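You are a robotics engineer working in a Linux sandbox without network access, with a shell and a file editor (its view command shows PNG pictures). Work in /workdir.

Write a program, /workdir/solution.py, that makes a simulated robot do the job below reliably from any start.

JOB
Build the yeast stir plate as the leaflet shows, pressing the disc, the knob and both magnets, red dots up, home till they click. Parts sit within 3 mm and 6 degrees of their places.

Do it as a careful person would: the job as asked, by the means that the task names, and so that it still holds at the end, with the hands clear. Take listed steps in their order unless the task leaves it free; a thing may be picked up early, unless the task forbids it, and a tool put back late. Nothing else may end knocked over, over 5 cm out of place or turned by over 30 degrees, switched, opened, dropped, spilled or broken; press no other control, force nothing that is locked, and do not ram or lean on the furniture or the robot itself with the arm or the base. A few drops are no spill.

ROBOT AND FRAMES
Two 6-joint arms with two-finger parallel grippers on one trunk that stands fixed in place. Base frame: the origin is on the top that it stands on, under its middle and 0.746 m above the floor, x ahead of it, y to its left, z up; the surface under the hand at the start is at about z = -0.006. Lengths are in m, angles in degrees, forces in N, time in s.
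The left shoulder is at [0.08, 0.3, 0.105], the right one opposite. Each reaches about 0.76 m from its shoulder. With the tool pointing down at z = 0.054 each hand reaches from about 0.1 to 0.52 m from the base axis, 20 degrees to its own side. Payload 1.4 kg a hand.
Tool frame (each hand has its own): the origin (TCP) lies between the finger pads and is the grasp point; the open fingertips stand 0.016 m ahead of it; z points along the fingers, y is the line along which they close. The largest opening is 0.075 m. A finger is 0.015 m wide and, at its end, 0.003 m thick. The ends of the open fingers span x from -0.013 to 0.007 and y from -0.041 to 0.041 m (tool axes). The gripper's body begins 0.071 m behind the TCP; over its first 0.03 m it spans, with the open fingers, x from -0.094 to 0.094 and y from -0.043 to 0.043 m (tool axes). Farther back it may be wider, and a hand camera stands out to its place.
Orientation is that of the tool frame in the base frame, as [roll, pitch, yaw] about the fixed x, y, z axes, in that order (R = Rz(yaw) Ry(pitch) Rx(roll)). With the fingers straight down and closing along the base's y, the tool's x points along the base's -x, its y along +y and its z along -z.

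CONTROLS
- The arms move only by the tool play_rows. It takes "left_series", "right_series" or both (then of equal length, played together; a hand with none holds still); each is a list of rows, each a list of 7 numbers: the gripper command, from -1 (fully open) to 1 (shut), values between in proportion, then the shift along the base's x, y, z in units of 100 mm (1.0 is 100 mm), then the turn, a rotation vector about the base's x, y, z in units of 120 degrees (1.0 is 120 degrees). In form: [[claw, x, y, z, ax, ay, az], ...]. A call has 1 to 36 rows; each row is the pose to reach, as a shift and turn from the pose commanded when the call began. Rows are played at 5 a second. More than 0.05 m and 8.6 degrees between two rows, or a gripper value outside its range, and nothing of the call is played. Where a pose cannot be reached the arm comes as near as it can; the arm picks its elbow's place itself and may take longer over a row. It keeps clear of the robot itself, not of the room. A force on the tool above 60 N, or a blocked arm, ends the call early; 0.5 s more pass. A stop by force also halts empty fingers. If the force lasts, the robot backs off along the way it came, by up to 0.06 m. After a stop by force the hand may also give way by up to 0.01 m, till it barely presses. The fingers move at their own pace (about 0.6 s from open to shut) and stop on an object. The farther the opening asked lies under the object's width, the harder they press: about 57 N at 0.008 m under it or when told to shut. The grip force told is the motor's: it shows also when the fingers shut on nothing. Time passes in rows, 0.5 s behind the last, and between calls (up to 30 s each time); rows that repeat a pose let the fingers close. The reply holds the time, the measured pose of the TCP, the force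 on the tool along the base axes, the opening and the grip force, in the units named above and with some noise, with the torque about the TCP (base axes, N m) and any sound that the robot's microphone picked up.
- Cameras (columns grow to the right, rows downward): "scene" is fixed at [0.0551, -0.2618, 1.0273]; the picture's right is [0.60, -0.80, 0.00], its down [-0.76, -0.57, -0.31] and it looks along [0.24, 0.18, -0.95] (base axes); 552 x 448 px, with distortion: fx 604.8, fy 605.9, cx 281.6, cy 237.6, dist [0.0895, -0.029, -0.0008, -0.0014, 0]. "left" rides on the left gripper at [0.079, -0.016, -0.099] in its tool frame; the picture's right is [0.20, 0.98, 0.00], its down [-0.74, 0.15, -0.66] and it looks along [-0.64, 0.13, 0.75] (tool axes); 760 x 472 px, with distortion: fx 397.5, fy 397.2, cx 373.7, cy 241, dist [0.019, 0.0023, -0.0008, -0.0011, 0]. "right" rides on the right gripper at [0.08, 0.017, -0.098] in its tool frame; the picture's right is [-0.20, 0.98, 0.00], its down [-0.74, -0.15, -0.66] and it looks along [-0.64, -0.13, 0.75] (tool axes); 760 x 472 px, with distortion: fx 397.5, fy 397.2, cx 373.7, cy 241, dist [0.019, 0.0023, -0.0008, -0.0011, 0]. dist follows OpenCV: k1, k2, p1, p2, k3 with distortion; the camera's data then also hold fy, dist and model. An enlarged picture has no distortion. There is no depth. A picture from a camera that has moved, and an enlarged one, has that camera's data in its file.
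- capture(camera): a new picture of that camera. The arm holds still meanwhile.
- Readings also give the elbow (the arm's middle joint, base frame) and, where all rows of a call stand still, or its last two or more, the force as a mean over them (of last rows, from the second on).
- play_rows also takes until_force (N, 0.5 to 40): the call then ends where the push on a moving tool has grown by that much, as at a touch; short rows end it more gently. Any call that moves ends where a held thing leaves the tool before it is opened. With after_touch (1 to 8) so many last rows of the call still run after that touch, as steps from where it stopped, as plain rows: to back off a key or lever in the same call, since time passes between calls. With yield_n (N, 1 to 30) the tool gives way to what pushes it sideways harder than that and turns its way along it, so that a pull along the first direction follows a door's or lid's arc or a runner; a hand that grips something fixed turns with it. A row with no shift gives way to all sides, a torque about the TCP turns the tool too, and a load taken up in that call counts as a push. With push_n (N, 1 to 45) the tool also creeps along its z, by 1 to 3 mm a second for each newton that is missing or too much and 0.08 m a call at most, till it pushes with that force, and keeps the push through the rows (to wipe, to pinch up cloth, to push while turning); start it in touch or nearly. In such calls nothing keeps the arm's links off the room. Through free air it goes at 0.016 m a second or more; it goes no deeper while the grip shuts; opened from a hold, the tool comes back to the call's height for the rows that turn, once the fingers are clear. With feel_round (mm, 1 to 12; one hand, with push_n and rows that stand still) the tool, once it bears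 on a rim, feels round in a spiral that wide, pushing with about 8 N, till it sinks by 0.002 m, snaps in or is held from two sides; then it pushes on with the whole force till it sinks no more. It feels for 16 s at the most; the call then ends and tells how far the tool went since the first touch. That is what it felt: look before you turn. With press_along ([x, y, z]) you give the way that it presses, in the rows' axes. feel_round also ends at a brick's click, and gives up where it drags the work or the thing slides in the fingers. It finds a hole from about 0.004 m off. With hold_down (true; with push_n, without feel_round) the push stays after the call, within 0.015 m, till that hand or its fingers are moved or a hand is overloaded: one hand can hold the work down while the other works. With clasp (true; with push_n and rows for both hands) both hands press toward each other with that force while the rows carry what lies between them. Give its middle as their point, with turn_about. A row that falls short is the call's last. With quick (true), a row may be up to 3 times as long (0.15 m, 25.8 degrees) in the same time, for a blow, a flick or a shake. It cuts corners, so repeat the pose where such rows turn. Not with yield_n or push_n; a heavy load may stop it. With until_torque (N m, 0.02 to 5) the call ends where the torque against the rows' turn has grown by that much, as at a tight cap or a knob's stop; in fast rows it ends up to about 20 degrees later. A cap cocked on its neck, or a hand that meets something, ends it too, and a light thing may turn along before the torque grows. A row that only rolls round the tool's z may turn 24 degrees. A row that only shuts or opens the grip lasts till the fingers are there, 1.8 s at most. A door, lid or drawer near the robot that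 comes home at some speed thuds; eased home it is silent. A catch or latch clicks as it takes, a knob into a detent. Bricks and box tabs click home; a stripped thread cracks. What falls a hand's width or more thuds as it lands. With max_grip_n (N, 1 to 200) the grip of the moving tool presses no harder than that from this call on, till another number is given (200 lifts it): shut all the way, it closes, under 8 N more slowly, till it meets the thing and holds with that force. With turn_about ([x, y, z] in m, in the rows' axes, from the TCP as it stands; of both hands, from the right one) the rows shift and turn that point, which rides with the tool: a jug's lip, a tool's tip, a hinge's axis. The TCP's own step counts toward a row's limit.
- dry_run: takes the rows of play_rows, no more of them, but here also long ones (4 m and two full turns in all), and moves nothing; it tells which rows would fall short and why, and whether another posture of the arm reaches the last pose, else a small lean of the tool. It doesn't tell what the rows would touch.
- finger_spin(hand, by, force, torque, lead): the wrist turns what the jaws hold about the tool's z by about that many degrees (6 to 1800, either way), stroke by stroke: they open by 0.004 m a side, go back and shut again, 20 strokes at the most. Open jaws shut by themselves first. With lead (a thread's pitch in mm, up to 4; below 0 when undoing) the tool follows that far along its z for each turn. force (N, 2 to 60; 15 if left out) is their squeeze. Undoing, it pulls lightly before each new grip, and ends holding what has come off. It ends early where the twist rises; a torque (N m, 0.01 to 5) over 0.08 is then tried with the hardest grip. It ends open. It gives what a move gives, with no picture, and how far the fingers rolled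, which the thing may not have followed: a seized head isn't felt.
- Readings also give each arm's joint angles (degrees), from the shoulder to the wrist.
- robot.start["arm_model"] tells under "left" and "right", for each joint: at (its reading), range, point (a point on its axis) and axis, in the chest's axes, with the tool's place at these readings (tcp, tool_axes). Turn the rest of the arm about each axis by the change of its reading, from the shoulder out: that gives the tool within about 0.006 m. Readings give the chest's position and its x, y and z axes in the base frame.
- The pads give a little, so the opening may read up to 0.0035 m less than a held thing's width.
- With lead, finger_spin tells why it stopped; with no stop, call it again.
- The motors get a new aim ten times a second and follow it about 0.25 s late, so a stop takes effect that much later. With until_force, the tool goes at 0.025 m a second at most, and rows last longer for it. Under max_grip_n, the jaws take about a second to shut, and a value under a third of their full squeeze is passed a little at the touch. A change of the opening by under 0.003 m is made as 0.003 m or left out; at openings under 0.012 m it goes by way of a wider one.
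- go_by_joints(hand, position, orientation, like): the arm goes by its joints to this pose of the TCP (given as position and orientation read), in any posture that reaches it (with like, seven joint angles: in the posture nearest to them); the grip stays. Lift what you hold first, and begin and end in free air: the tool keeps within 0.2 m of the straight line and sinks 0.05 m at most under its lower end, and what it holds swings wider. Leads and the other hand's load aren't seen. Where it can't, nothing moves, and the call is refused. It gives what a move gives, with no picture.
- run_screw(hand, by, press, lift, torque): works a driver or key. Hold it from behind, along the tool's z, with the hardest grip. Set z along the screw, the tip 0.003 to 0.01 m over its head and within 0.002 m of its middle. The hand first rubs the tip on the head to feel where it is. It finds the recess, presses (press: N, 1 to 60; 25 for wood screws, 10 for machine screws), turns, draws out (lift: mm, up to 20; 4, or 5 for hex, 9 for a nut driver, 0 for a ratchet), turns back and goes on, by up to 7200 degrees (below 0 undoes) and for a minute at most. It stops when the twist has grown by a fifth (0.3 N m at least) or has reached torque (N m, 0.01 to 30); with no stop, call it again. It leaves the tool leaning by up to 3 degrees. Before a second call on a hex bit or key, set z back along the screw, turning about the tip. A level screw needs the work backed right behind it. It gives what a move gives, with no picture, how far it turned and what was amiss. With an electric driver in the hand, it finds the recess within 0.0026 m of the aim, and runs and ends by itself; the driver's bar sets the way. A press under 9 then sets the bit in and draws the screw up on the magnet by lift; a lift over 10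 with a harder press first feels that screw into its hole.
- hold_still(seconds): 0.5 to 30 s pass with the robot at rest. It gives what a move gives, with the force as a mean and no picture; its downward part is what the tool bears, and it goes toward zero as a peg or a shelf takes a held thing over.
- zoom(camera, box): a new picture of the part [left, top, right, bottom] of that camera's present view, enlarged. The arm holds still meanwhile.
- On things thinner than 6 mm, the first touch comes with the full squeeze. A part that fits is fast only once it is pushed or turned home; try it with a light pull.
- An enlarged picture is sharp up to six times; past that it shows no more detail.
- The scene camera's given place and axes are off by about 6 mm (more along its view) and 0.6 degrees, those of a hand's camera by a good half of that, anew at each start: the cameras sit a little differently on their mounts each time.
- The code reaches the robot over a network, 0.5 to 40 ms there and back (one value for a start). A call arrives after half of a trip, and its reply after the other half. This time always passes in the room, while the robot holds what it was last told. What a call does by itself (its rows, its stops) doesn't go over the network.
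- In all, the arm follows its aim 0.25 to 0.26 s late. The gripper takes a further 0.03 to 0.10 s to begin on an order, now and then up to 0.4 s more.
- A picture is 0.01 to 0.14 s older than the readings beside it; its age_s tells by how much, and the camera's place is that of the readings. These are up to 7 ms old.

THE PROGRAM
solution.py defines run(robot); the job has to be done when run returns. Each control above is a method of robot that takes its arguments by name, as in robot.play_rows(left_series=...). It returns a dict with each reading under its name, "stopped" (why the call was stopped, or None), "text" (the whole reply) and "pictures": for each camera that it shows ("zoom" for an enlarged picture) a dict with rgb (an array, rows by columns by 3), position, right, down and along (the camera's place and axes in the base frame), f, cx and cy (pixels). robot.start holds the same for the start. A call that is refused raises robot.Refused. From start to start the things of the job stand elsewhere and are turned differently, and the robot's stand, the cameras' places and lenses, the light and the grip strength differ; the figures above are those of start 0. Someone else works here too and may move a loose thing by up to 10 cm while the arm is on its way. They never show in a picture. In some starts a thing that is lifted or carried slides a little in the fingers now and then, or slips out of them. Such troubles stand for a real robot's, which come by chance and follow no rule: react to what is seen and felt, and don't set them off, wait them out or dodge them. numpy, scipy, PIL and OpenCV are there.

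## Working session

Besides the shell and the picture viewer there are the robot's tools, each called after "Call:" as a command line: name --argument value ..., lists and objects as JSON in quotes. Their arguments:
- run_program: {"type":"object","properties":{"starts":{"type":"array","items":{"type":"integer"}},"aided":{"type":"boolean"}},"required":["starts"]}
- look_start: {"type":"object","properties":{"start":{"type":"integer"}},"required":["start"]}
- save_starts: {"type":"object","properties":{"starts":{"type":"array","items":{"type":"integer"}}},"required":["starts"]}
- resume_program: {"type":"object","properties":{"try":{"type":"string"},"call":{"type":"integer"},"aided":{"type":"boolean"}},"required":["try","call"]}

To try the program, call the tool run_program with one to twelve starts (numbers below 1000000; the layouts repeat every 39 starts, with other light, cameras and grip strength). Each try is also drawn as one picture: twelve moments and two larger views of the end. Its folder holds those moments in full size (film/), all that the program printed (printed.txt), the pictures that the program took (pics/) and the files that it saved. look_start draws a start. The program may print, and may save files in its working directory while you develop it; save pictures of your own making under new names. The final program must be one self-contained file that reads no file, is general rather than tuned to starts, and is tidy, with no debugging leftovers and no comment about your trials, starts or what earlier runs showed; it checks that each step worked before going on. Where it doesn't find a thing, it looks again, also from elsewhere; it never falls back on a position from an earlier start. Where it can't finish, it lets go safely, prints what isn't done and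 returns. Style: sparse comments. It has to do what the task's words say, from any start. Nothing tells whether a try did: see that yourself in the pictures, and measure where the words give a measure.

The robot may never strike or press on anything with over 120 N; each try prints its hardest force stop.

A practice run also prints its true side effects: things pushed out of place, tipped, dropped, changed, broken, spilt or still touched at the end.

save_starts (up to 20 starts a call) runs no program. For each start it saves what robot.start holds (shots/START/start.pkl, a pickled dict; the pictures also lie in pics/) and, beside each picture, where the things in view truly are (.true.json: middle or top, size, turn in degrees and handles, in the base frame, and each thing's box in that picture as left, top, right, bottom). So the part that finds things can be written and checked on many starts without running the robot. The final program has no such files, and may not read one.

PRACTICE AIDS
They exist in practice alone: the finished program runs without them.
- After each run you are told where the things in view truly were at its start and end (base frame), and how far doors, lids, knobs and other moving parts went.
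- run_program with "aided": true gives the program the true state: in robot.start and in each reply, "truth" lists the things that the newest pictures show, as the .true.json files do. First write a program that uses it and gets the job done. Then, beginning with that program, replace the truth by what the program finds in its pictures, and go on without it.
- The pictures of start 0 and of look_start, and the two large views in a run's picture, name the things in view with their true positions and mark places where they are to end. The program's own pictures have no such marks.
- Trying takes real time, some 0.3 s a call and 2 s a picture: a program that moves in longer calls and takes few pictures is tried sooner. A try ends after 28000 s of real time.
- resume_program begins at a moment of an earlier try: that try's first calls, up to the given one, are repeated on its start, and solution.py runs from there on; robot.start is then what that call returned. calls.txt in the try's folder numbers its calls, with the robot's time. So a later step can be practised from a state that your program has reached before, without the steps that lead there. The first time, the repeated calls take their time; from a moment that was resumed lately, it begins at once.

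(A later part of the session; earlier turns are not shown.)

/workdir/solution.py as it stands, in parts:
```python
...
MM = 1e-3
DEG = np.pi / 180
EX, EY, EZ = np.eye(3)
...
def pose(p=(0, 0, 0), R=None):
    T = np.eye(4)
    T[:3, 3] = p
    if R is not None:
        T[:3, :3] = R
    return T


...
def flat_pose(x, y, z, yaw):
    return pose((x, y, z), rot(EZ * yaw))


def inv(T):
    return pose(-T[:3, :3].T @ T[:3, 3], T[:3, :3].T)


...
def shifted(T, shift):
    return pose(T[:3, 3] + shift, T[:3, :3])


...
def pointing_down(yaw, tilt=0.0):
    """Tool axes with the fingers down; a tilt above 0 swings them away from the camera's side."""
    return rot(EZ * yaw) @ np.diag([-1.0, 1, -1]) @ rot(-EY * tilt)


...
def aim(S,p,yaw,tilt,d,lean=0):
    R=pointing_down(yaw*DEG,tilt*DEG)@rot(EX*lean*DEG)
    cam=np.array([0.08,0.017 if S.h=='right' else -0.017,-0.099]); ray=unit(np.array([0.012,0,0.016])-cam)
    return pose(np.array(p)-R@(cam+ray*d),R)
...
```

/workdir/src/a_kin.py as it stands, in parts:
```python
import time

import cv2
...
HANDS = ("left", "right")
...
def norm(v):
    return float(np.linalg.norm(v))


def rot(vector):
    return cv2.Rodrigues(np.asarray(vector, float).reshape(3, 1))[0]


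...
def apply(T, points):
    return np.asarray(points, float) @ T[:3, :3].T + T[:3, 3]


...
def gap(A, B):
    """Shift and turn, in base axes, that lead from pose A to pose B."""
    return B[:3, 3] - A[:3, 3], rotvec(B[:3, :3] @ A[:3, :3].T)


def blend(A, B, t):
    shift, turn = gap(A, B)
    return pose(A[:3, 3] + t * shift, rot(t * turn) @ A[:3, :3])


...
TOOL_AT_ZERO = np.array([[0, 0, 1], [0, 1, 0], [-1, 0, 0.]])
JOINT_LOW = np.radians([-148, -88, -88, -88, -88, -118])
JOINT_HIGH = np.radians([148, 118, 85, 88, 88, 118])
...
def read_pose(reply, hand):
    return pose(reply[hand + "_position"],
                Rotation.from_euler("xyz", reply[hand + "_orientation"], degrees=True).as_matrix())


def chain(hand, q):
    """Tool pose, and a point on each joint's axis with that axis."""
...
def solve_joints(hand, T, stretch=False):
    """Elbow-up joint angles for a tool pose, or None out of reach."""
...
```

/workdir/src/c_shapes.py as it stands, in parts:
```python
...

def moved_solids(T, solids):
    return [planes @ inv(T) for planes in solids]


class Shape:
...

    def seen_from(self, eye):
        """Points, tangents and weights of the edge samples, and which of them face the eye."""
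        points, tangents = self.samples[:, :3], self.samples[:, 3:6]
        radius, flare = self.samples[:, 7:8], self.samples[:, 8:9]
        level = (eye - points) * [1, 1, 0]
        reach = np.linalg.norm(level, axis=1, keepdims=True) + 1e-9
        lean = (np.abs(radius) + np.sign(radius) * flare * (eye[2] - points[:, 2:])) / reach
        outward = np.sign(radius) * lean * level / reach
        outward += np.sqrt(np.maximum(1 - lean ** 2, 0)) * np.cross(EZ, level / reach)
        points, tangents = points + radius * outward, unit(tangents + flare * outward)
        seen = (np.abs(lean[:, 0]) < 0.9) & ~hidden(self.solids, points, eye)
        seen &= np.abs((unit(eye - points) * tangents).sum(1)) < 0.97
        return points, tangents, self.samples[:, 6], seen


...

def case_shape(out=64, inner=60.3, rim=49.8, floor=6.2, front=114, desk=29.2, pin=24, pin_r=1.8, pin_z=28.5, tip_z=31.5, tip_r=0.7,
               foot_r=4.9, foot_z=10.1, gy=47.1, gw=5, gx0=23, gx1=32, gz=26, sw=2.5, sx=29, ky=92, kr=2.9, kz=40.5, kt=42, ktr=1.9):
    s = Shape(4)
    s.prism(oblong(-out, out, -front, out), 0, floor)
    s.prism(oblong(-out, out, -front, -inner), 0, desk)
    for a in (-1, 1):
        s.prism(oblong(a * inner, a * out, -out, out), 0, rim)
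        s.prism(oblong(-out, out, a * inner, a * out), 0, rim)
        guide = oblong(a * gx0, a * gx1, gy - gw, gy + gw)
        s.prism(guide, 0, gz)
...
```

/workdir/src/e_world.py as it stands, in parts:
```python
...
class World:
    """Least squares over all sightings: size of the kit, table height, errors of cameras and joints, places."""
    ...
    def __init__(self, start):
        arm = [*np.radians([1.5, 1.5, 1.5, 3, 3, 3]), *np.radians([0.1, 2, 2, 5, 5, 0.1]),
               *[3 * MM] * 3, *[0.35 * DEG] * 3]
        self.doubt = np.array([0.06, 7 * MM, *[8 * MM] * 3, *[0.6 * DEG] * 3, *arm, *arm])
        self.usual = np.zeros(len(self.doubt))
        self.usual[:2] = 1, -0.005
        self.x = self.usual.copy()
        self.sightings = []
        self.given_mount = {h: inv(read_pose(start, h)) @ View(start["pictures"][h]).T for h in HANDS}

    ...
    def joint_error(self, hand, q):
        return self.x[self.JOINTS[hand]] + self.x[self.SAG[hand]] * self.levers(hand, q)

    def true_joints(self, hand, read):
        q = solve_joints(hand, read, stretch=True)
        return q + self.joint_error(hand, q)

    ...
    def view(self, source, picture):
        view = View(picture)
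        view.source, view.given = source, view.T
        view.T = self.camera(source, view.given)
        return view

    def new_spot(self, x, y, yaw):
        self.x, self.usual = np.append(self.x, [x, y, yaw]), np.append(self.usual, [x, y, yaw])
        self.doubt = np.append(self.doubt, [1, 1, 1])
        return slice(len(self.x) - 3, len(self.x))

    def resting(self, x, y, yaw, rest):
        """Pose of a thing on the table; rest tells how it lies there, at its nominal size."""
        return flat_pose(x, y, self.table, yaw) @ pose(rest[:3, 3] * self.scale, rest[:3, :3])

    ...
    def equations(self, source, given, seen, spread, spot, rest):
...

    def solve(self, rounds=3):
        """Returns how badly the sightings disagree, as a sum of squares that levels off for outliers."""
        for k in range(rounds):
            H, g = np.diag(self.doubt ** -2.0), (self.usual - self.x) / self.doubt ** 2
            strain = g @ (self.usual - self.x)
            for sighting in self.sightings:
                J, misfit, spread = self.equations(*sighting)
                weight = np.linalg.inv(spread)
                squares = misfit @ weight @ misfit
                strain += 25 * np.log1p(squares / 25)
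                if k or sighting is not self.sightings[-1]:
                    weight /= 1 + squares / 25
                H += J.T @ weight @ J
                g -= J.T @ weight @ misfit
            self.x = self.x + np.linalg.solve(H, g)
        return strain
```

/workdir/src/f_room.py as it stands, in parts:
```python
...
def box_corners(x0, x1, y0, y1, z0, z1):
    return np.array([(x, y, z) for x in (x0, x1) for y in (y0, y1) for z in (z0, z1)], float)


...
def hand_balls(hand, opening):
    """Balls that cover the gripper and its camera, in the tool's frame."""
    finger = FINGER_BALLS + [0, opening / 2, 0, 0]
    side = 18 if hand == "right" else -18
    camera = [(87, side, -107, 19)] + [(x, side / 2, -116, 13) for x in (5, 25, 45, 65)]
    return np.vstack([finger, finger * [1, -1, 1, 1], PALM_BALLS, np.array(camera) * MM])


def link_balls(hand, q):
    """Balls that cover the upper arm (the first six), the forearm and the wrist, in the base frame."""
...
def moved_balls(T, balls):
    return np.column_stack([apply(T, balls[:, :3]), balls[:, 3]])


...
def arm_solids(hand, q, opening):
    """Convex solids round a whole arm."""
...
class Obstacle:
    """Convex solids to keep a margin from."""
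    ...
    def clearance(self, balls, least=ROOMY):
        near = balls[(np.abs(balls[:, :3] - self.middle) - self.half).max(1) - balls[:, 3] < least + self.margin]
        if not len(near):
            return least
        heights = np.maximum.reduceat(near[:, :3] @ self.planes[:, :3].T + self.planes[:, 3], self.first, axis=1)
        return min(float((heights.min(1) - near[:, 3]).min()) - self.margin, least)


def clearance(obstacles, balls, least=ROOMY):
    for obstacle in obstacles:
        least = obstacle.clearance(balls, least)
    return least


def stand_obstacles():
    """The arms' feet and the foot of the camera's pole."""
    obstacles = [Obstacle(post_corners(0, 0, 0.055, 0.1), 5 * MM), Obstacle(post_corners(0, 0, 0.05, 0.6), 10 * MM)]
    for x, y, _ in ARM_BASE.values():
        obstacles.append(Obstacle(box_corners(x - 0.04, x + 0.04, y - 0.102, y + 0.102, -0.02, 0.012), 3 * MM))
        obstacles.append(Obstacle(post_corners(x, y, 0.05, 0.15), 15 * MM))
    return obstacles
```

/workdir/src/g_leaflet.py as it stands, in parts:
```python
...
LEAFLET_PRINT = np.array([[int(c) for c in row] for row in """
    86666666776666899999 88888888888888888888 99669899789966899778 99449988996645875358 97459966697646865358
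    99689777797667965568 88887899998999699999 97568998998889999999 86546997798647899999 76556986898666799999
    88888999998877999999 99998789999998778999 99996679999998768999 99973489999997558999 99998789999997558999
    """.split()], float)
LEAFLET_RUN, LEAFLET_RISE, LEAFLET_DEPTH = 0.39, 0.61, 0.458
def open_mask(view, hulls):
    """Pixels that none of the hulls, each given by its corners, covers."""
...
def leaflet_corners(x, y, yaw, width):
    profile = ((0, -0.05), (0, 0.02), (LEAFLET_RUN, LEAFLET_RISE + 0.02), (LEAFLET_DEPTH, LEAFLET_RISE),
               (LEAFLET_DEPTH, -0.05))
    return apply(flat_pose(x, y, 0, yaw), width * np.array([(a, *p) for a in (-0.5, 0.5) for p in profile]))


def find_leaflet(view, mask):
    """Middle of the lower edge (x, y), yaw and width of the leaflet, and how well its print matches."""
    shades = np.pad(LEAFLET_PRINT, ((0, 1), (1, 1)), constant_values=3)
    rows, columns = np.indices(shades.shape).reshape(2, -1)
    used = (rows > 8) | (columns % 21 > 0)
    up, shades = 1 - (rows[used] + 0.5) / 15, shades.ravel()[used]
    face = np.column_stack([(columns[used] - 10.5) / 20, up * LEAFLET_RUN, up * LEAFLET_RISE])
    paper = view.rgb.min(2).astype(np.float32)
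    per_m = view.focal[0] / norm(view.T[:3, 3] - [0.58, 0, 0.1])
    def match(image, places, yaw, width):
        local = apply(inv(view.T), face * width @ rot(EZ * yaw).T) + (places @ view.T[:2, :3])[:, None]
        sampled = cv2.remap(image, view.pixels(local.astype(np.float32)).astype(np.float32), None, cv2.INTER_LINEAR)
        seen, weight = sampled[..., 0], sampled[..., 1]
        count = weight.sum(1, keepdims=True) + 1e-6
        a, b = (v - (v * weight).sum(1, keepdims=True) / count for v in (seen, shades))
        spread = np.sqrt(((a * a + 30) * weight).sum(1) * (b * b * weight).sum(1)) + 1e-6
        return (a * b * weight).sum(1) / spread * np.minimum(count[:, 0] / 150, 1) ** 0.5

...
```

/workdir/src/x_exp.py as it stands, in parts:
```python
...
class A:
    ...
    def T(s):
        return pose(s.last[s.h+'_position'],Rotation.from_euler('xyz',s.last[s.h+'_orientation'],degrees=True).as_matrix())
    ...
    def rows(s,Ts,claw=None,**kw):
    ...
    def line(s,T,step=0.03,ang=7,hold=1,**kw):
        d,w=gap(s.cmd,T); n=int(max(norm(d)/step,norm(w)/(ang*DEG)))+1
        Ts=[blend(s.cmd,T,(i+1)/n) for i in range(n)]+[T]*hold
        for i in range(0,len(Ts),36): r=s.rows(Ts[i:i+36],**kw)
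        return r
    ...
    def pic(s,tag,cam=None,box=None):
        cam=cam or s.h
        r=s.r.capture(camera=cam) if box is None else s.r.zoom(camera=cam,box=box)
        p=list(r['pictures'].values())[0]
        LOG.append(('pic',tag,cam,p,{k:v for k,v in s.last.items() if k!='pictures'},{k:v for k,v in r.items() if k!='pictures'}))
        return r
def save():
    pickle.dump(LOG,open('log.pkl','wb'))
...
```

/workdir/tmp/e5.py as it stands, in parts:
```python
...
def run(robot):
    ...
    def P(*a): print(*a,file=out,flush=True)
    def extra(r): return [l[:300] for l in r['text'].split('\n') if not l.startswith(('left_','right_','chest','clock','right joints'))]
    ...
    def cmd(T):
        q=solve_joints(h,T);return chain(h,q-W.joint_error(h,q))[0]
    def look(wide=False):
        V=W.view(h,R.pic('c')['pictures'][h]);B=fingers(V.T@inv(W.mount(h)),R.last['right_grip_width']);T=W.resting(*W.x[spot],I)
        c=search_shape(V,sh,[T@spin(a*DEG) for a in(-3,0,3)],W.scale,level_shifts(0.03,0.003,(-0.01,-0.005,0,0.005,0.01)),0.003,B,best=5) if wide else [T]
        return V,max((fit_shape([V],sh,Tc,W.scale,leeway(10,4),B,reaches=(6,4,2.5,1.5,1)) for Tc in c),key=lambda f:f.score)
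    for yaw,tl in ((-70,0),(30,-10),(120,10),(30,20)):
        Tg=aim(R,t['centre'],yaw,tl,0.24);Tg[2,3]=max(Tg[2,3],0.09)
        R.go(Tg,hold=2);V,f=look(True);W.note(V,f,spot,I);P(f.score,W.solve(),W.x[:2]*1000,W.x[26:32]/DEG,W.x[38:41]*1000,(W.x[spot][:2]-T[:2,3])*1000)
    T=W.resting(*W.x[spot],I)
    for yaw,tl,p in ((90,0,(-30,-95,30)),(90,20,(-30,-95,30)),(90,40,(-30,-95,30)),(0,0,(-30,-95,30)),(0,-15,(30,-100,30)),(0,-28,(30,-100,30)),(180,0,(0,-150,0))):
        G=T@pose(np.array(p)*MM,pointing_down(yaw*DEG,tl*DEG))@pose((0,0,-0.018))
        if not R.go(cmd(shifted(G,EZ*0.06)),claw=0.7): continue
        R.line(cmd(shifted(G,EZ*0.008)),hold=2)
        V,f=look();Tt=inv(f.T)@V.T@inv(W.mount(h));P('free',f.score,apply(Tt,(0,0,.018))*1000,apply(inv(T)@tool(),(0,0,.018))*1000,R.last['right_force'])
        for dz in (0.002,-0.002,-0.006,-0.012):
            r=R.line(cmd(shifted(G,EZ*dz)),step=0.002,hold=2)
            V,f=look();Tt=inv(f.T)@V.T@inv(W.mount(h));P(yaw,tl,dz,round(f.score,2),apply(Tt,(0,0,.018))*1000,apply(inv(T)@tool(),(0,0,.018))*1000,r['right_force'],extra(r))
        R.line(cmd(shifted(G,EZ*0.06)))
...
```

```bash
cd /workdir && python - <<'E'
s=open('tmp/e5.py').read()
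a=s.index("    for yaw,tl,p in ((90,0");
s=s[:a]+'''    G=T@pose(np.array((-62.2,-15,46))*MM*W.scale,pointing_down(90*DEG))
    R.go(cmd(shifted(G,EZ*.04)),claw=0.3);R.line(cmd(G));r=R.rows([R.cmd]*5,claw=1);P(r['right_grip_width'],r['right_grip_force'],r['right_force'])
    r=R.line(cmd(shifted(G,EZ*.015)),hold=3);P(r['right_force'],extra(r));R.pic('lift')
    G2=T@flat_pose(0,0.0,0,-0.9)@inv(T)@G;G2=shifted(G2,[0.07,0.03,0])
    r=R.line(cmd(shifted(G2,EZ*.015)));P(extra(r));t=R.pic('lift');P(t['truth'][0]);R.line(cmd(G2));R.rows([R.cmd]*3,claw=0.3);R.line(cmd(shifted(G2,EZ*.05)))
    save()
'''
open('tmp/e7.py','w').write(s)
E
cat src/[a-e]_*.py src/x_exp.py tmp/e7.py > solution.py
```

```text
(no output)
```

Call:
run_program --starts '[1,40]' --aided true

```text
start 1: the program ran to its end; ended at 26 s after 18 calls; force stops 0; side effects: none; picture: runs/010_start1/film.png
truly, at the start (base frame, m): stir plate case middle [0.284, -0.153, 0.017], turned -71.0 degrees; speed board middle [0.296, 0.041, 0.016], turned -96.0 degrees; fan middle [0.184, 0.002, 0.004], turned -22.0 degrees; stir plate top middle [0.434, -0.43, 0.002], turned 99.0 degrees; magnet disc middle [0.408, 0.11, -0.002], turned 103.0 degrees; magnet middle [0.429, -0.246, -0.002], turned 72.0 degrees; magnet middle [0.316, 0.168, -0.002], turned -145.0 degrees; speed knob middle [0.32, -0.362, 0.002], turned 84.0 degrees; slotted block middle [0.296, 0.041, 0.0], turned -96.0 degrees; leaflet middle [0.633, -0.005, 0.128], turned -82.0 degrees; dried wort tub middle [0.605, 0.632, 0.072], turned -84.0 degrees
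truly, at the end (base frame, m): stir plate case middle [0.362, -0.105, 0.017], turned -123.0 degrees; speed board middle [0.296, 0.041, 0.016], turned -96.0 degrees; fan middle [0.184, 0.002, 0.004], turned -22.0 degrees; stir plate top middle [0.434, -0.43, 0.002], turned 99.0 degrees; magnet disc middle [0.408, 0.11, -0.002], turned 103.0 degrees; magnet middle [0.429, -0.246, -0.002], turned 72.0 degrees; magnet middle [0.316, 0.168, -0.002], turned -145.0 degrees; speed knob middle [0.32, -0.362, 0.002], turned 84.0 degrees; slotted block middle [0.296, 0.041, 0.0], turned -96.0 degrees; leaflet middle [0.633, -0.005, 0.128], turned -82.0 degrees; dried wort tub middle [0.605, 0.632, 0.072], turned -84.0 degrees

start 40: the program ran to its end; ended at 26 s after 18 calls; force stops 0; side effects: none; picture: runs/010_start40/film.png
truly, at the start (base frame, m): stir plate case middle [0.284, -0.153, 0.017], turned -71.0 degrees; speed board middle [0.296, 0.041, 0.016], turned -96.0 degrees; fan middle [0.184, 0.002, 0.004], turned -22.0 degrees; stir plate top middle [0.434, -0.43, 0.002], turned 99.0 degrees; magnet disc middle [0.408, 0.11, -0.002], turned 103.0 degrees; magnet middle [0.429, -0.246, -0.002], turned 72.0 degrees; magnet middle [0.316, 0.168, -0.002], turned -145.0 degrees; speed knob middle [0.32, -0.362, 0.002], turned 84.0 degrees; slotted block middle [0.296, 0.041, 0.0], turned -96.0 degrees; leaflet middle [0.633, -0.005, 0.128], turned -82.0 degrees; dried wort tub middle [0.605, 0.632, 0.072], turned -84.0 degrees
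truly, at the end (base frame, m): stir plate case middle [0.366, -0.101, 0.017], turned -124.0 degrees; speed board middle [0.296, 0.041, 0.016], turned -96.0 degrees; fan middle [0.184, 0.002, 0.004], turned -22.0 degrees; stir plate top middle [0.434, -0.43, 0.002], turned 99.0 degrees; magnet disc middle [0.408, 0.11, -0.002], turned 103.0 degrees; magnet middle [0.429, -0.246, -0.002], turned 72.0 degrees; magnet middle [0.316, 0.168, -0.002], turned -145.0 degrees; speed knob middle [0.32, -0.362, 0.002], turned 84.0 degrees; slotted block middle [0.296, 0.041, 0.0], turned -96.0 degrees; leaflet middle [0.633, -0.005, 0.128], turned -82.0 degrees; dried wort tub middle [0.605, 0.632, 0.072], turned -84.0 degrees
```

```bash
cd /workdir && cat runs/009*/out.txt
```

```text
cat: 'runs/009*/out.txt': No such file or directory
```

```bash
cd /workdir && cat runs/010*/out.txt | cut -c1-220
```

```text
0.8201982746324206 3.3937477776350997 [995.23  -5.28] [ 0.   -0.41 -0.41 -1.4  -0.86  0.  ] [-4.44  1.5   1.44] [8.96 1.85]
0.7914802517907047 5.4324663378209115 [1013.27   -7.01] [ 0.   -0.59 -0.68 -1.14 -0.81 -0.32] [-4.43  1.67  1.54] [8.94 0.08]
0.7656336381365969 7.644993838205219 [1002.32   -6.43] [-0.02 -0.35 -0.63 -1.56 -0.87 -0.69] [-4.45  1.72  1.55] [9.43 1.75]
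0.7243073068604619 8.537731010955032 [1001.72   -6.25] [-0.02 -0.4  -0.71 -1.55 -0.88 -0.24] [-4.47  1.72  1.53] [9.68 1.87]
0.0038 59.2 [0.1, -0.7, 1.0]
[-0.7, -0.5, -4.1] []
[]
{'name': 'stir plate case', 'centre': [0.362, -0.104, 0.021], 'size': [0.128, 0.178, 0.05], 'yaw': -123.0, 'tilt': 2, 'foot_top_z': [-0.008, 0.049]}
0.8227088648753259 4.610834753051396 [997.13  -5.17] [ 0.   -0.44 -0.43 -1.6  -0.73  0.01] [ 3.58 -4.53 -0.88] [9.72 0.98]
0.8046150638605619 5.71159453559849 [1004.71   -5.62] [ 0.   -0.64 -0.48 -1.42 -0.83 -1.22] [ 3.65 -4.51 -0.8 ] [8.7  0.44]
0.787672316825871 7.591826476608339 [999.44  -5.85] [-0.   -0.39 -0.56 -1.63 -0.91 -0.65] [ 3.74 -4.64 -0.73] [9.19 1.45]
0.7516511908025348 8.697680015955633 [998.16  -5.92] [-0.01 -0.28 -0.73 -1.67 -0.92 -0.41] [ 3.7  -4.65 -0.76] [10.    1.91]
0.0038 58.8 [0.7, 0.1, 0.3]
[0.1, -0.3, -4.5] []
[]
{'name': 'stir plate case', 'centre': [0.365, -0.1, 0.022], 'size': [0.128, 0.178, 0.05], 'yaw': -123.0, 'tilt': 2, 'foot_top_z': [-0.006, 0.05]}
```

```bash
cd /workdir && python - <<'E'
import re
s=open('src/g_leaflet.py').read()
a=s.index('    86666666');b=s.index('    """.split()')
s=s[:a]+'''    87778777888789999999 88888798988999899998 89898899989989898888 98449987999635785256 96359865697535765356
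    98589666696666865567 79997799988999699999 96568997899788899999 75445886788646789999 65445875887656689989
    87778888887766888888 89997778888887668888 89985668888887668888 89963488888887458888 88887688877777557777
'''+s[b:]
s=s.replace("def find_leaflet(view, mask):","def find_leaflet(view, mask, table):").replace("face * width @ rot(EZ * yaw).T)","face * width @ rot(EZ * yaw).T + table * EZ)")
s=s.replace("        local = apply(inv(view.T), face * width @ rot(EZ * yaw).T + table * EZ) + (places @ view.T[:2, :3])[:, None]\n","        local = apply(inv(view.T) @ flat_pose(0, 0, table, yaw), face * width) + (places @ view.T[:2, :3])[:, None]\n")
open('src/g_leaflet.py','w').write(s)

s=open('src/c_shapes.py').read()
s=s.replace('''    def seen_from(self, eye):''','''    def joined(self, others):
        """This shape with others on it, each given with its pose."""
        whole = copy.copy(self)
        for other, T in others:
            rows = other.samples.copy()
            rows[:, :3], rows[:, 3:6] = apply(T, rows[:, :3]), rows[:, 3:6] @ T[:3, :3].T
            whole.samples = np.vstack([whole.samples, rows])
            whole.solids = whole.solids + moved_solids(T, other.solids)
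            whole.corners = np.vstack([whole.corners, apply(T, other.corners)])
        return whole

    def seen_from(self, eye):''')
s=s.replace('''def moved_solids(T, solids):
    return [planes @ inv(T) for planes in solids]''','''def moved_solids(T, solids, scale=1.0):
    back = np.diag([1, 1, 1, scale]) @ inv(T)
    return [planes @ back for planes in solids]''')
s=s.replace("inner=60.3, rim=49.8, floor=6.2, front=114, desk=29.2, pin=24, pin_r=1.8, pin_z=28.5, tip_z=31.5","inner=60.3, rim=49.5, floor=6, front=114, desk=29, pin=24, pin_r=1.95, pin_z=30.1, tip_z=33").replace("foot_z=10.1","foot_z=9.7").replace("gz=26, sw=2.5, sx=29, ky=92,","gz=25.8, sw=2.9, sx=29, ky=92.1,")
open('src/c_shapes.py','w').write(s)
s=open('src/a_kin.py').read()
s=s.replace("import time\n","import copy\nimport itertools\nimport time\nfrom collections import namedtuple\n").replace("[-148, -88, -88, -88, -88, -118]","[-148, -88, -74, -88, -88, -118]")
open('src/a_kin.py','w').write(s)

s=open('src/e_world.py').read()
s=s.replace('''        self.sightings = []
''','''        self.spread = np.diag(self.doubt ** 2)
        self.sightings = []
''')
s=s.replace('''    def new_spot(self, x, y, yaw):
        self.x, self.usual = np.append(self.x, [x, y, yaw]), np.append(self.usual, [x, y, yaw])
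        self.doubt = np.append(self.doubt, [1, 1, 1])
''','''    def new_spot(self, x, y, yaw, shift=50, turn=30):
        """A new place on the table, known so far within so many mm and degrees."""
        self.x, self.usual = np.append(self.x, [x, y, yaw]), np.append(self.usual, [x, y, yaw])
        self.doubt = np.append(self.doubt, [shift * MM, shift * MM, turn * DEG])
        self.spread = np.pad(self.spread, (0, 3))
        self.spread[-3:, -3:] = np.diag(self.doubt[-3:] ** 2)
''')
s=s.replace('''    def solve(self, rounds=3):''','''    def expected_spread(self, view, spot, rest):
        """Covariance of the pose at which this view should show a thing."""
        seen = inv(view.T) @ self.resting(*self.x[spot], rest)
        seen[:3, 3] /= self.scale
        floor = np.diag([(0.5 * MM) ** 2] * 3 + [(0.2 * DEG) ** 2] * 3)
        J, _, play = self.equations(view.source, view.given, seen, floor, spot, rest)
        return J @ self.spread @ J.T + play

    def solve(self, rounds=3):''')
s=s.replace('''            self.x = self.x + np.linalg.solve(H, g)
''','''            self.spread = np.linalg.inv(H)
            self.x = self.x + self.spread @ g
''')
open('src/e_world.py','w').write(s)
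E
cat > src/h_arm.py <<'E'


# -------------------------------------------------------------------- arms

OPEN = 0.075


class Setback(Exception):
    """A step did not go as planned."""


class Arm:
    """One arm. Poses are true ones, as the cameras measure them, unless they are called aims."""

    def __init__(self, bench, hand):
        self.bench, self.world, self.hand = bench, bench.world, hand
        self.aim, self.opening, self.load = self.read, OPEN, None

    @property
    def read(self):
        return read_pose(self.bench.reply, self.hand)

    @property
    def joints(self):
        return self.world.true_joints(self.hand, self.read)

    @property
    def T(self):
        return chain(self.hand, self.joints)[0]

    @property
    def force(self):
        return np.array(self.bench.reply[self.hand + "_force"])

    @property
    def width(self):
        return self.bench.reply[self.hand + "_grip_width"]

    def motor_angles(self, q):
        return q - self.world.joint_error(self.hand, q - self.world.joint_error(self.hand, q))

    def limited(self, q):
        motors = self.motor_angles(q)
        return q + np.clip(motors, JOINT_LOW + DEG, JOINT_HIGH - DEG) - motors

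    def aim_for(self, T):
        return chain(self.hand, self.motor_angles(solve_joints(self.hand, T, stretch=True)))[0]

    def play(self, aims, **options):
        """Plays one row for each aim; returns why it stopped early, if it did."""
        claw = float(np.clip(1 - 2 * self.opening / OPEN, -1, 1))
        for first in range(0, len(aims), 36):
            batch = aims[first:first + 36]
            rows = [[claw, *(shift * 10).tolist(), *(turn / (120 * DEG)).tolist()]
                    for shift, turn in (gap(self.aim, aim) for aim in batch)]
            reply = self.bench.take(self.bench.robot.play_rows(**{self.hand + "_series": rows}, **options))
            self.aim = batch[-1]
            if reply["stopped"] or "push_n" in options or "commanded pose is now" in reply["text"]:
                self.aim = self.read
                return reply["stopped"]
        return None

    def slide(self, aim, step=15 * MM, rest=1, **options):
        shift, turn = gap(self.aim, aim)
        count = int(max(norm(shift) / step, norm(turn) / (6 * DEG))) + 1
        return self.play([blend(self.aim, aim, (k + 1) / count) for k in range(count)] + [aim] * rest, **options)

    def rise(self, height, step=15 * MM):
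        q = self.limited(solve_joints(self.hand, shifted(self.T, height * EZ), stretch=True))
        return self.slide(chain(self.hand, self.motor_angles(q))[0], step)

    def settle(self, T, within=0.5 * MM, tries=6):
        """Nudges the aim till the tool rests at the pose in spite of friction."""
        for k in range(tries):
            shift, turn = gap(self.T, T)
            if norm(shift * [1, 1, 0.5]) < within and norm(turn) < 0.5 * DEG + 10 * within:
                return
            gain = 0.65 if k else 0.9
            if self.slide(pose(self.aim[:3, 3] + gain * shift, rot(gain * turn) @ self.aim[:3, :3]), rest=0):
                break
            if norm(gap(self.aim, self.read)[0]) > 10 * MM:
                break
        if norm(gap(self.T, T)[0]) > within + 3 * MM:
            raise Setback("the hand does not get to its place")

    def set_opening(self, opening, **options):
        rows = 2 + int(abs(opening - self.width) / 0.025)
        self.opening = min(opening, OPEN)
        self.play([self.aim] * rows, **options)

    def room(self, q, opening, obstacles, load=None):
        """Least clearance of the arm, and of the balls of its load, from the obstacles and from itself."""
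        T = chain(self.hand, q)[0]
        gripper, links = moved_balls(T, hand_balls(self.hand, opening)), link_balls(self.hand, q)
        apart = np.linalg.norm(gripper[-16:, None, :3] - links[:10, :3], axis=2) - gripper[-16:, 3:] - links[:10, 3]
        balls = np.vstack([gripper, links[3:]] + ([] if load is None else [moved_balls(T, load)]))
        return clearance(obstacles, balls, min(float(apart.min()) - 5 * MM, ROOMY))

    def sweep(self, waypoints):
        """Joint angles at short, even steps along the waypoints."""
        steps = [waypoints[0]]
        for a, b in zip(waypoints, waypoints[1:]):
            poses = [chain(self.hand, a + t * (b - a))[0] for t in np.linspace(0, 1, 5)]
            longest = max(max(norm(s) / 0.016, norm(t) / (3.8 * DEG)) for s, t in map(gap, poses, poses[1:]))
            steps += list(np.linspace(a, b, int(4 * longest) + 2)[1:])
        return steps

    def route(self, T, opening):
        """The lowest way to a pose that clears everything: up, across and down."""
        obstacles = self.bench.obstacles(self, rough=True)
        load = self.load.balls() if self.load else None
        columns = []
        for end in (self.T, T):
            column = [self.limited(solve_joints(self.hand, shifted(end, 0.02 * k * EZ), stretch=True)) for k in range(9)]
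            columns.append([(q, self.room(q, opening, obstacles, load)) for q in column])
        wanted = min(8 * MM, *(max(room for _, room in column) - MM for column in columns))
        levels = [[k for k, (_, room) in enumerate(column) if room > wanted] for column in columns]
        best = (-1, None)
        for tuck in (0, 0.35, 0.8):
            for i, j in sorted(itertools.product(*levels), key=lambda pair: sum(pair) + 0.1 * max(pair))[:40:1 + 4 * (tuck > 0)]:
                a, b = columns[0][i][0], columns[1][j][0]
                drawn_in = [q + tuck * (TUCKED - q) * [0, 1, 1, 1, 1, 0] for q in (a, b)] if tuck else []
                least = ROOMY
                across = self.sweep([a, *drawn_in, b])
                for q in across[2::4] + across[::4] + across[1::2]:
                    least = min(least, self.room(q, opening, obstacles, load))
                    if least < best[0]:
                        break
                if least > best[0]:
                    best = least, [q for q, _ in columns[0][:i + 1]] + drawn_in + [q for q, _ in columns[1][j::-1]]
                if least > wanted:
                    return self.sweep(best[1])
        if best[0] < min(wanted, 0) - 5 * MM:
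            raise Setback("no free way for the arm")
        return self.sweep(best[1])

    def travel(self, T, opening=None):
        opening = self.opening if opening is None else min(opening, OPEN)
        steps = self.route(T, max(opening, self.width))
        self.opening = opening
        steps = steps[:2] + steps[2:-2:2] + steps[-2:] + steps[-1:]
        aims = [chain(self.hand, self.motor_angles(q))[0] for q in steps]
        if self.play([blend(self.aim, aims[1], 0.5)] + aims[1:]):
            raise Setback("the arm was stopped on its way")
        self.aim = blend(self.aim, self.read, 0.5)

    def park(self):
        """Folds the arm over its foot, turned as far aside as there is room."""
        obstacles = self.bench.obstacles(self, rough=True)
        outward = 1 if self.hand == "left" else -1
        folded = [np.array([outward * angle, *TUCKED[1:]]) for angle in np.radians(np.arange(40, -41, -10))]
        q = max(folded, key=lambda q: self.room(q, OPEN, obstacles))
        if np.abs(q - self.joints).max() > 8 * DEG:
            self.travel(chain(self.hand, q)[0])


TUCKED = np.radians([0, -9, 21, 78, 0, 0])
E
cat > tmp/e6.py <<'E'
import pickle
class Bench:
    def __init__(s,robot):
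        s.robot=robot;s.reply=robot.start;s.world=World(robot.start);s.arms={h:Arm(s,h) for h in HANDS}
    def take(s,r):
        s.reply=r
        x=[l[:200] for l in r['text'].split('\n') if not l.startswith(('left','right','chest','clock'))]
        if x: print(x)
        return r
    def obstacles(s,arm,rough):
        x,y,yaw,w=s.leaflet
        return stand_obstacles()+[Obstacle(leaflet_corners(*s.leaflet),20*MM),Obstacle(apply(flat_pose(x,y,0,yaw),box_corners(-2,2,w*LEAFLET_DEPTH,1,-1,1)),20*MM)]
def run(robot):
    B=Bench(robot);W=B.world;V=W.view('scene',robot.start['pictures']['scene'])
    B.leaflet,sc=find_leaflet(V,open_mask(V,[c for a in B.arms.values() for c in arm_solids(a.hand,a.joints,OPEN)]),W.table)
    for a in B.arms.values():
        a.slide(chain(a.hand,[a.joints[0],*TUCKED[1:]])[0],0.035);a.park()
    H,Wd=V.rgb.shape[:2];P=[];T={}
    for j in range(3):
        for i in range(3):
            r=robot.zoom(camera='scene',box=[Wd*i*0.325,H*j*0.325,Wd*(i*0.325+0.35),H*(j*0.325+0.35)]);P.append(r['pictures']['zoom'])
    parked={k:v for k,v in B.reply.items() if k!='pictures'};hand=[]
    for a in B.arms.values():
        sg=1 if a.hand=='left' else -1
        for az,tl in((20,20),(-15,25),(-50,25),(-60,0)):
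            q=np.radians([sg*az,-9,14,85-tl,0,0])
            if a.room(q,OPEN,B.obstacles(a,True))<0.01: continue
            a.travel(chain(a.hand,q)[0]);hand.append((a.hand,robot.capture(camera=a.hand)['pictures'][a.hand],{k:v for k,v in B.reply.items() if k!='pictures'}))
        a.park()
    pickle.dump((robot.start,P,parked,hand,B.leaflet),open('log.pkl','wb'))
E
cat src/[a-h]_*.py tmp/e6.py > solution.py
```

```text
(no output)
```

Call:
run_program --starts '[6,8,43,46,49,9]' --aided true

```text
start 6: the program ran to its end; ended at 30 s after 28 calls; force stops 0; side effects: none; picture: runs/011_start6/film.png
truly, at the start (base frame, m): stir plate case middle [0.452, -0.162, 0.014], turned 152.0 degrees; speed board middle [0.374, 0.064, 0.014], turned -43.0 degrees; fan middle [0.173, 0.022, 0.002], turned -131.0 degrees; stir plate top middle [0.59, 0.017, 0.0], turned 98.0 degrees; magnet disc middle [0.287, -0.029, -0.004], turned 35.0 degrees; magnet middle [0.243, 0.12, -0.004], turned 143.0 degrees; magnet middle [0.314, -0.094, -0.004], turned 87.0 degrees; speed knob middle [0.784, -0.123, 0.0], turned -27.0 degrees; leaflet middle [0.51, 0.273, 0.118], turned -22.0 degrees; slotted block middle [0.374, 0.064, -0.002], turned -43.0 degrees
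truly, at the end (base frame, m): stir plate case middle [0.452, -0.162, 0.014], turned 152.0 degrees; speed board middle [0.374, 0.064, 0.014], turned -43.0 degrees; fan middle [0.173, 0.022, 0.002], turned -131.0 degrees; stir plate top middle [0.59, 0.017, 0.0], turned 98.0 degrees; magnet disc middle [0.287, -0.029, -0.004], turned 35.0 degrees; magnet middle [0.243, 0.12, -0.004], turned 143.0 degrees; magnet middle [0.314, -0.094, -0.004], turned 87.0 degrees; speed knob middle [0.784, -0.123, 0.0], turned -27.0 degrees; slotted block middle [0.374, 0.064, -0.002], turned -43.0 degrees; leaflet middle [0.51, 0.273, 0.118], turned -22.0 degrees; dried wort tub middle [-0.128, 0.451, 0.065], turned -11.0 degrees

start 8: the program ran to its end; ended at 30 s after 27 calls; force stops 0; side effects: none; picture: runs/011_start8/film.png
truly, at the start (base frame, m): stir plate case middle [0.441, 0.363, 0.022], turned 45.0 degrees; speed board middle [0.606, 0.175, 0.021], turned -164.0 degrees; fan middle [0.624, 0.427, 0.008], turned -103.0 degrees; stir plate top middle [0.223, 0.167, 0.006], turned 166.0 degrees; magnet disc middle [0.437, 0.106, 0.002], turned -130.0 degrees; magnet middle [0.574, 0.231, 0.002], turned 53.0 degrees; magnet middle [0.526, 0.191, 0.002], turned -139.0 degrees; speed knob middle [0.392, 0.182, 0.006], turned -151.0 degrees; slotted block middle [0.606, 0.175, 0.004], turned -164.0 degrees; leaflet middle [0.558, -0.108, 0.128], turned -143.0 degrees
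truly, at the end (base frame, m): stir plate case middle [0.441, 0.363, 0.022], turned 45.0 degrees; speed board middle [0.606, 0.175, 0.021], turned -164.0 degrees; fan middle [0.624, 0.427, 0.008], turned -103.0 degrees; stir plate top middle [0.223, 0.167, 0.006], turned 166.0 degrees; magnet disc middle [0.437, 0.106, 0.002], turned -130.0 degrees; magnet middle [0.574, 0.231, 0.002], turned 53.0 degrees; magnet middle [0.526, 0.191, 0.002], turned -139.0 degrees; speed knob middle [0.392, 0.182, 0.006], turned -151.0 degrees; leaflet middle [0.558, -0.108, 0.128], turned -143.0 degrees

start 43: the program ran to its end; ended at 37 s after 31 calls; force stops 0; side effects: none; picture: runs/011_start43/film.png
truly, at the start (base frame, m): stir plate case middle [0.282, -0.18, 0.019], turned 35.0 degrees; speed board middle [0.372, 0.045, 0.018], turned -96.0 degrees; fan middle [0.454, -0.047, 0.006], turned -112.0 degrees; stir plate top middle [0.375, -0.409, 0.005], turned 31.0 degrees; magnet disc middle [0.245, 0.153, 0.001], turned 1.0 degrees; magnet middle [0.474, 0.108, 0.001], turned -32.0 degrees; speed knob middle [0.434, -0.164, 0.004], turned 118.0 degrees; slotted block middle [0.372, 0.045, 0.003], turned -96.0 degrees; leaflet middle [0.621, -0.111, 0.118], turned -88.0 degrees
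truly, at the end (base frame, m): stir plate case middle [0.282, -0.18, 0.019], turned 35.0 degrees; speed board middle [0.372, 0.045, 0.018], turned -96.0 degrees; fan middle [0.454, -0.047, 0.006], turned -112.0 degrees; stir plate top middle [0.375, -0.409, 0.005], turned 31.0 degrees; magnet disc middle [0.245, 0.153, 0.001], turned 1.0 degrees; magnet middle [0.301, -0.048, 0.001], turned -10.0 degrees; magnet middle [0.474, 0.108, 0.001], turned -32.0 degrees; speed knob middle [0.434, -0.164, 0.004], turned 118.0 degrees; slotted block middle [0.372, 0.045, 0.003], turned -96.0 degrees

start 46: the program ran to its end; ended at 36 s after 31 calls; force stops 0; side effects: none; picture: runs/011_start46/film.png
truly, at the start (base frame, m): stir plate case middle [0.287, 0.04, 0.025], turned 87.0 degrees; speed board middle [0.287, 0.214, 0.024], turned -57.0 degrees; fan middle [0.384, 0.33, 0.011], turned 158.0 degrees; stir plate top middle [0.497, -0.321, 0.01], turned 10.0 degrees; magnet disc middle [0.235, 0.348, 0.006], turned -170.0 degrees; magnet middle [0.11, 0.054, 0.005], turned 74.0 degrees; magnet middle [0.348, 0.253, 0.005], turned 113.0 degrees; speed knob middle [0.391, -0.071, 0.009], turned 143.0 degrees; slotted block middle [0.287, 0.214, 0.008], turned -57.0 degrees; leaflet middle [0.628, 0.094, 0.131], turned -72.0 degrees
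truly, at the end (base frame, m): stir plate case middle [0.287, 0.04, 0.025], turned 87.0 degrees; speed board middle [0.287, 0.214, 0.024], turned -57.0 degrees; fan middle [0.384, 0.33, 0.011], turned 158.0 degrees; stir plate top middle [0.497, -0.321, 0.01], turned 10.0 degrees; magnet disc middle [0.235, 0.348, 0.006], turned -170.0 degrees; magnet middle [0.11, 0.054, 0.005], turned 74.0 degrees; magnet middle [0.348, 0.253, 0.005], turned 113.0 degrees; speed knob middle [0.391, -0.071, 0.009], turned 143.0 degrees; slotted block middle [0.287, 0.214, 0.008], turned -57.0 degrees

start 49: the program ran to its end; ended at 38 s after 31 calls; force stops 0; side effects: none; picture: runs/011_start49/film.png
truly, at the start (base frame, m): stir plate case middle [0.266, -0.135, 0.024], turned -99.0 degrees; speed board middle [0.222, 0.004, 0.023], turned -81.0 degrees; fan middle [0.166, 0.237, 0.01], turned 76.0 degrees; stir plate top middle [0.27, -0.362, 0.009], turned 105.0 degrees; magnet disc middle [0.194, 0.133, 0.005], turned 163.0 degrees; magnet middle [0.397, 0.008, 0.005], turned -14.0 degrees; magnet middle [0.291, 0.045, 0.005], turned 53.0 degrees; speed knob middle [0.337, -0.518, 0.008], turned -118.0 degrees; leaflet middle [0.593, -0.16, 0.134], turned -77.0 degrees; slotted block middle [0.222, 0.004, 0.007], turned -81.0 degrees; dried wort tub middle [0.597, 0.592, 0.071], turned -87.0 degrees
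truly, at the end (base frame, m): stir plate case middle [0.266, -0.135, 0.024], turned -99.0 degrees; speed board middle [0.222, 0.004, 0.023], turned -81.0 degrees; fan middle [0.166, 0.237, 0.01], turned 76.0 degrees; stir plate top middle [0.27, -0.362, 0.009], turned 105.0 degrees; magnet disc middle [0.194, 0.133, 0.005], turned 163.0 degrees; magnet middle [0.397, 0.008, 0.005], turned -14.0 degrees; magnet middle [0.291, 0.045, 0.005], turned 53.0 degrees; speed knob middle [0.337, -0.518, 0.008], turned -118.0 degrees; slotted block middle [0.222, 0.004, 0.007], turned -81.0 degrees

start 9: the program ran to its end; ended at 30 s after 27 calls; force stops 0; side effects: none; picture: runs/011_start9/film.png
truly, at the start (base frame, m): stir plate case middle [0.442, -0.117, 0.02], turned -59.0 degrees; speed board middle [0.267, -0.164, 0.019], turned -58.0 degrees; fan middle [0.293, 0.008, 0.007], turned -44.0 degrees; stir plate top middle [0.454, -0.377, 0.006], turned -25.0 degrees; magnet disc middle [0.202, 0.05, 0.002], turned 147.0 degrees; magnet middle [0.166, -0.028, 0.002], turned 178.0 degrees; magnet middle [0.324, 0.1, 0.002], turned 76.0 degrees; speed knob middle [0.593, -0.252, 0.005], turned -26.0 degrees; slotted block middle [0.267, -0.164, 0.004], turned -58.0 degrees; leaflet middle [0.549, 0.096, 0.131], turned -36.0 degrees
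truly, at the end (base frame, m): stir plate case middle [0.442, -0.117, 0.02], turned -59.0 degrees; speed board middle [0.267, -0.164, 0.019], turned -58.0 degrees; fan middle [0.293, 0.008, 0.007], turned -44.0 degrees; stir plate top middle [0.454, -0.377, 0.006], turned -25.0 degrees; magnet disc middle [0.202, 0.05, 0.002], turned 147.0 degrees; magnet middle [0.166, -0.028, 0.002], turned 178.0 degrees; magnet middle [0.324, 0.1, 0.002], turned 76.0 degrees; speed knob middle [0.593, -0.252, 0.005], turned -26.0 degrees; slotted block middle [0.267, -0.164, 0.004], turned -58.0 degrees; leaflet middle [0.549, 0.096, 0.131], turned -36.0 degrees
```

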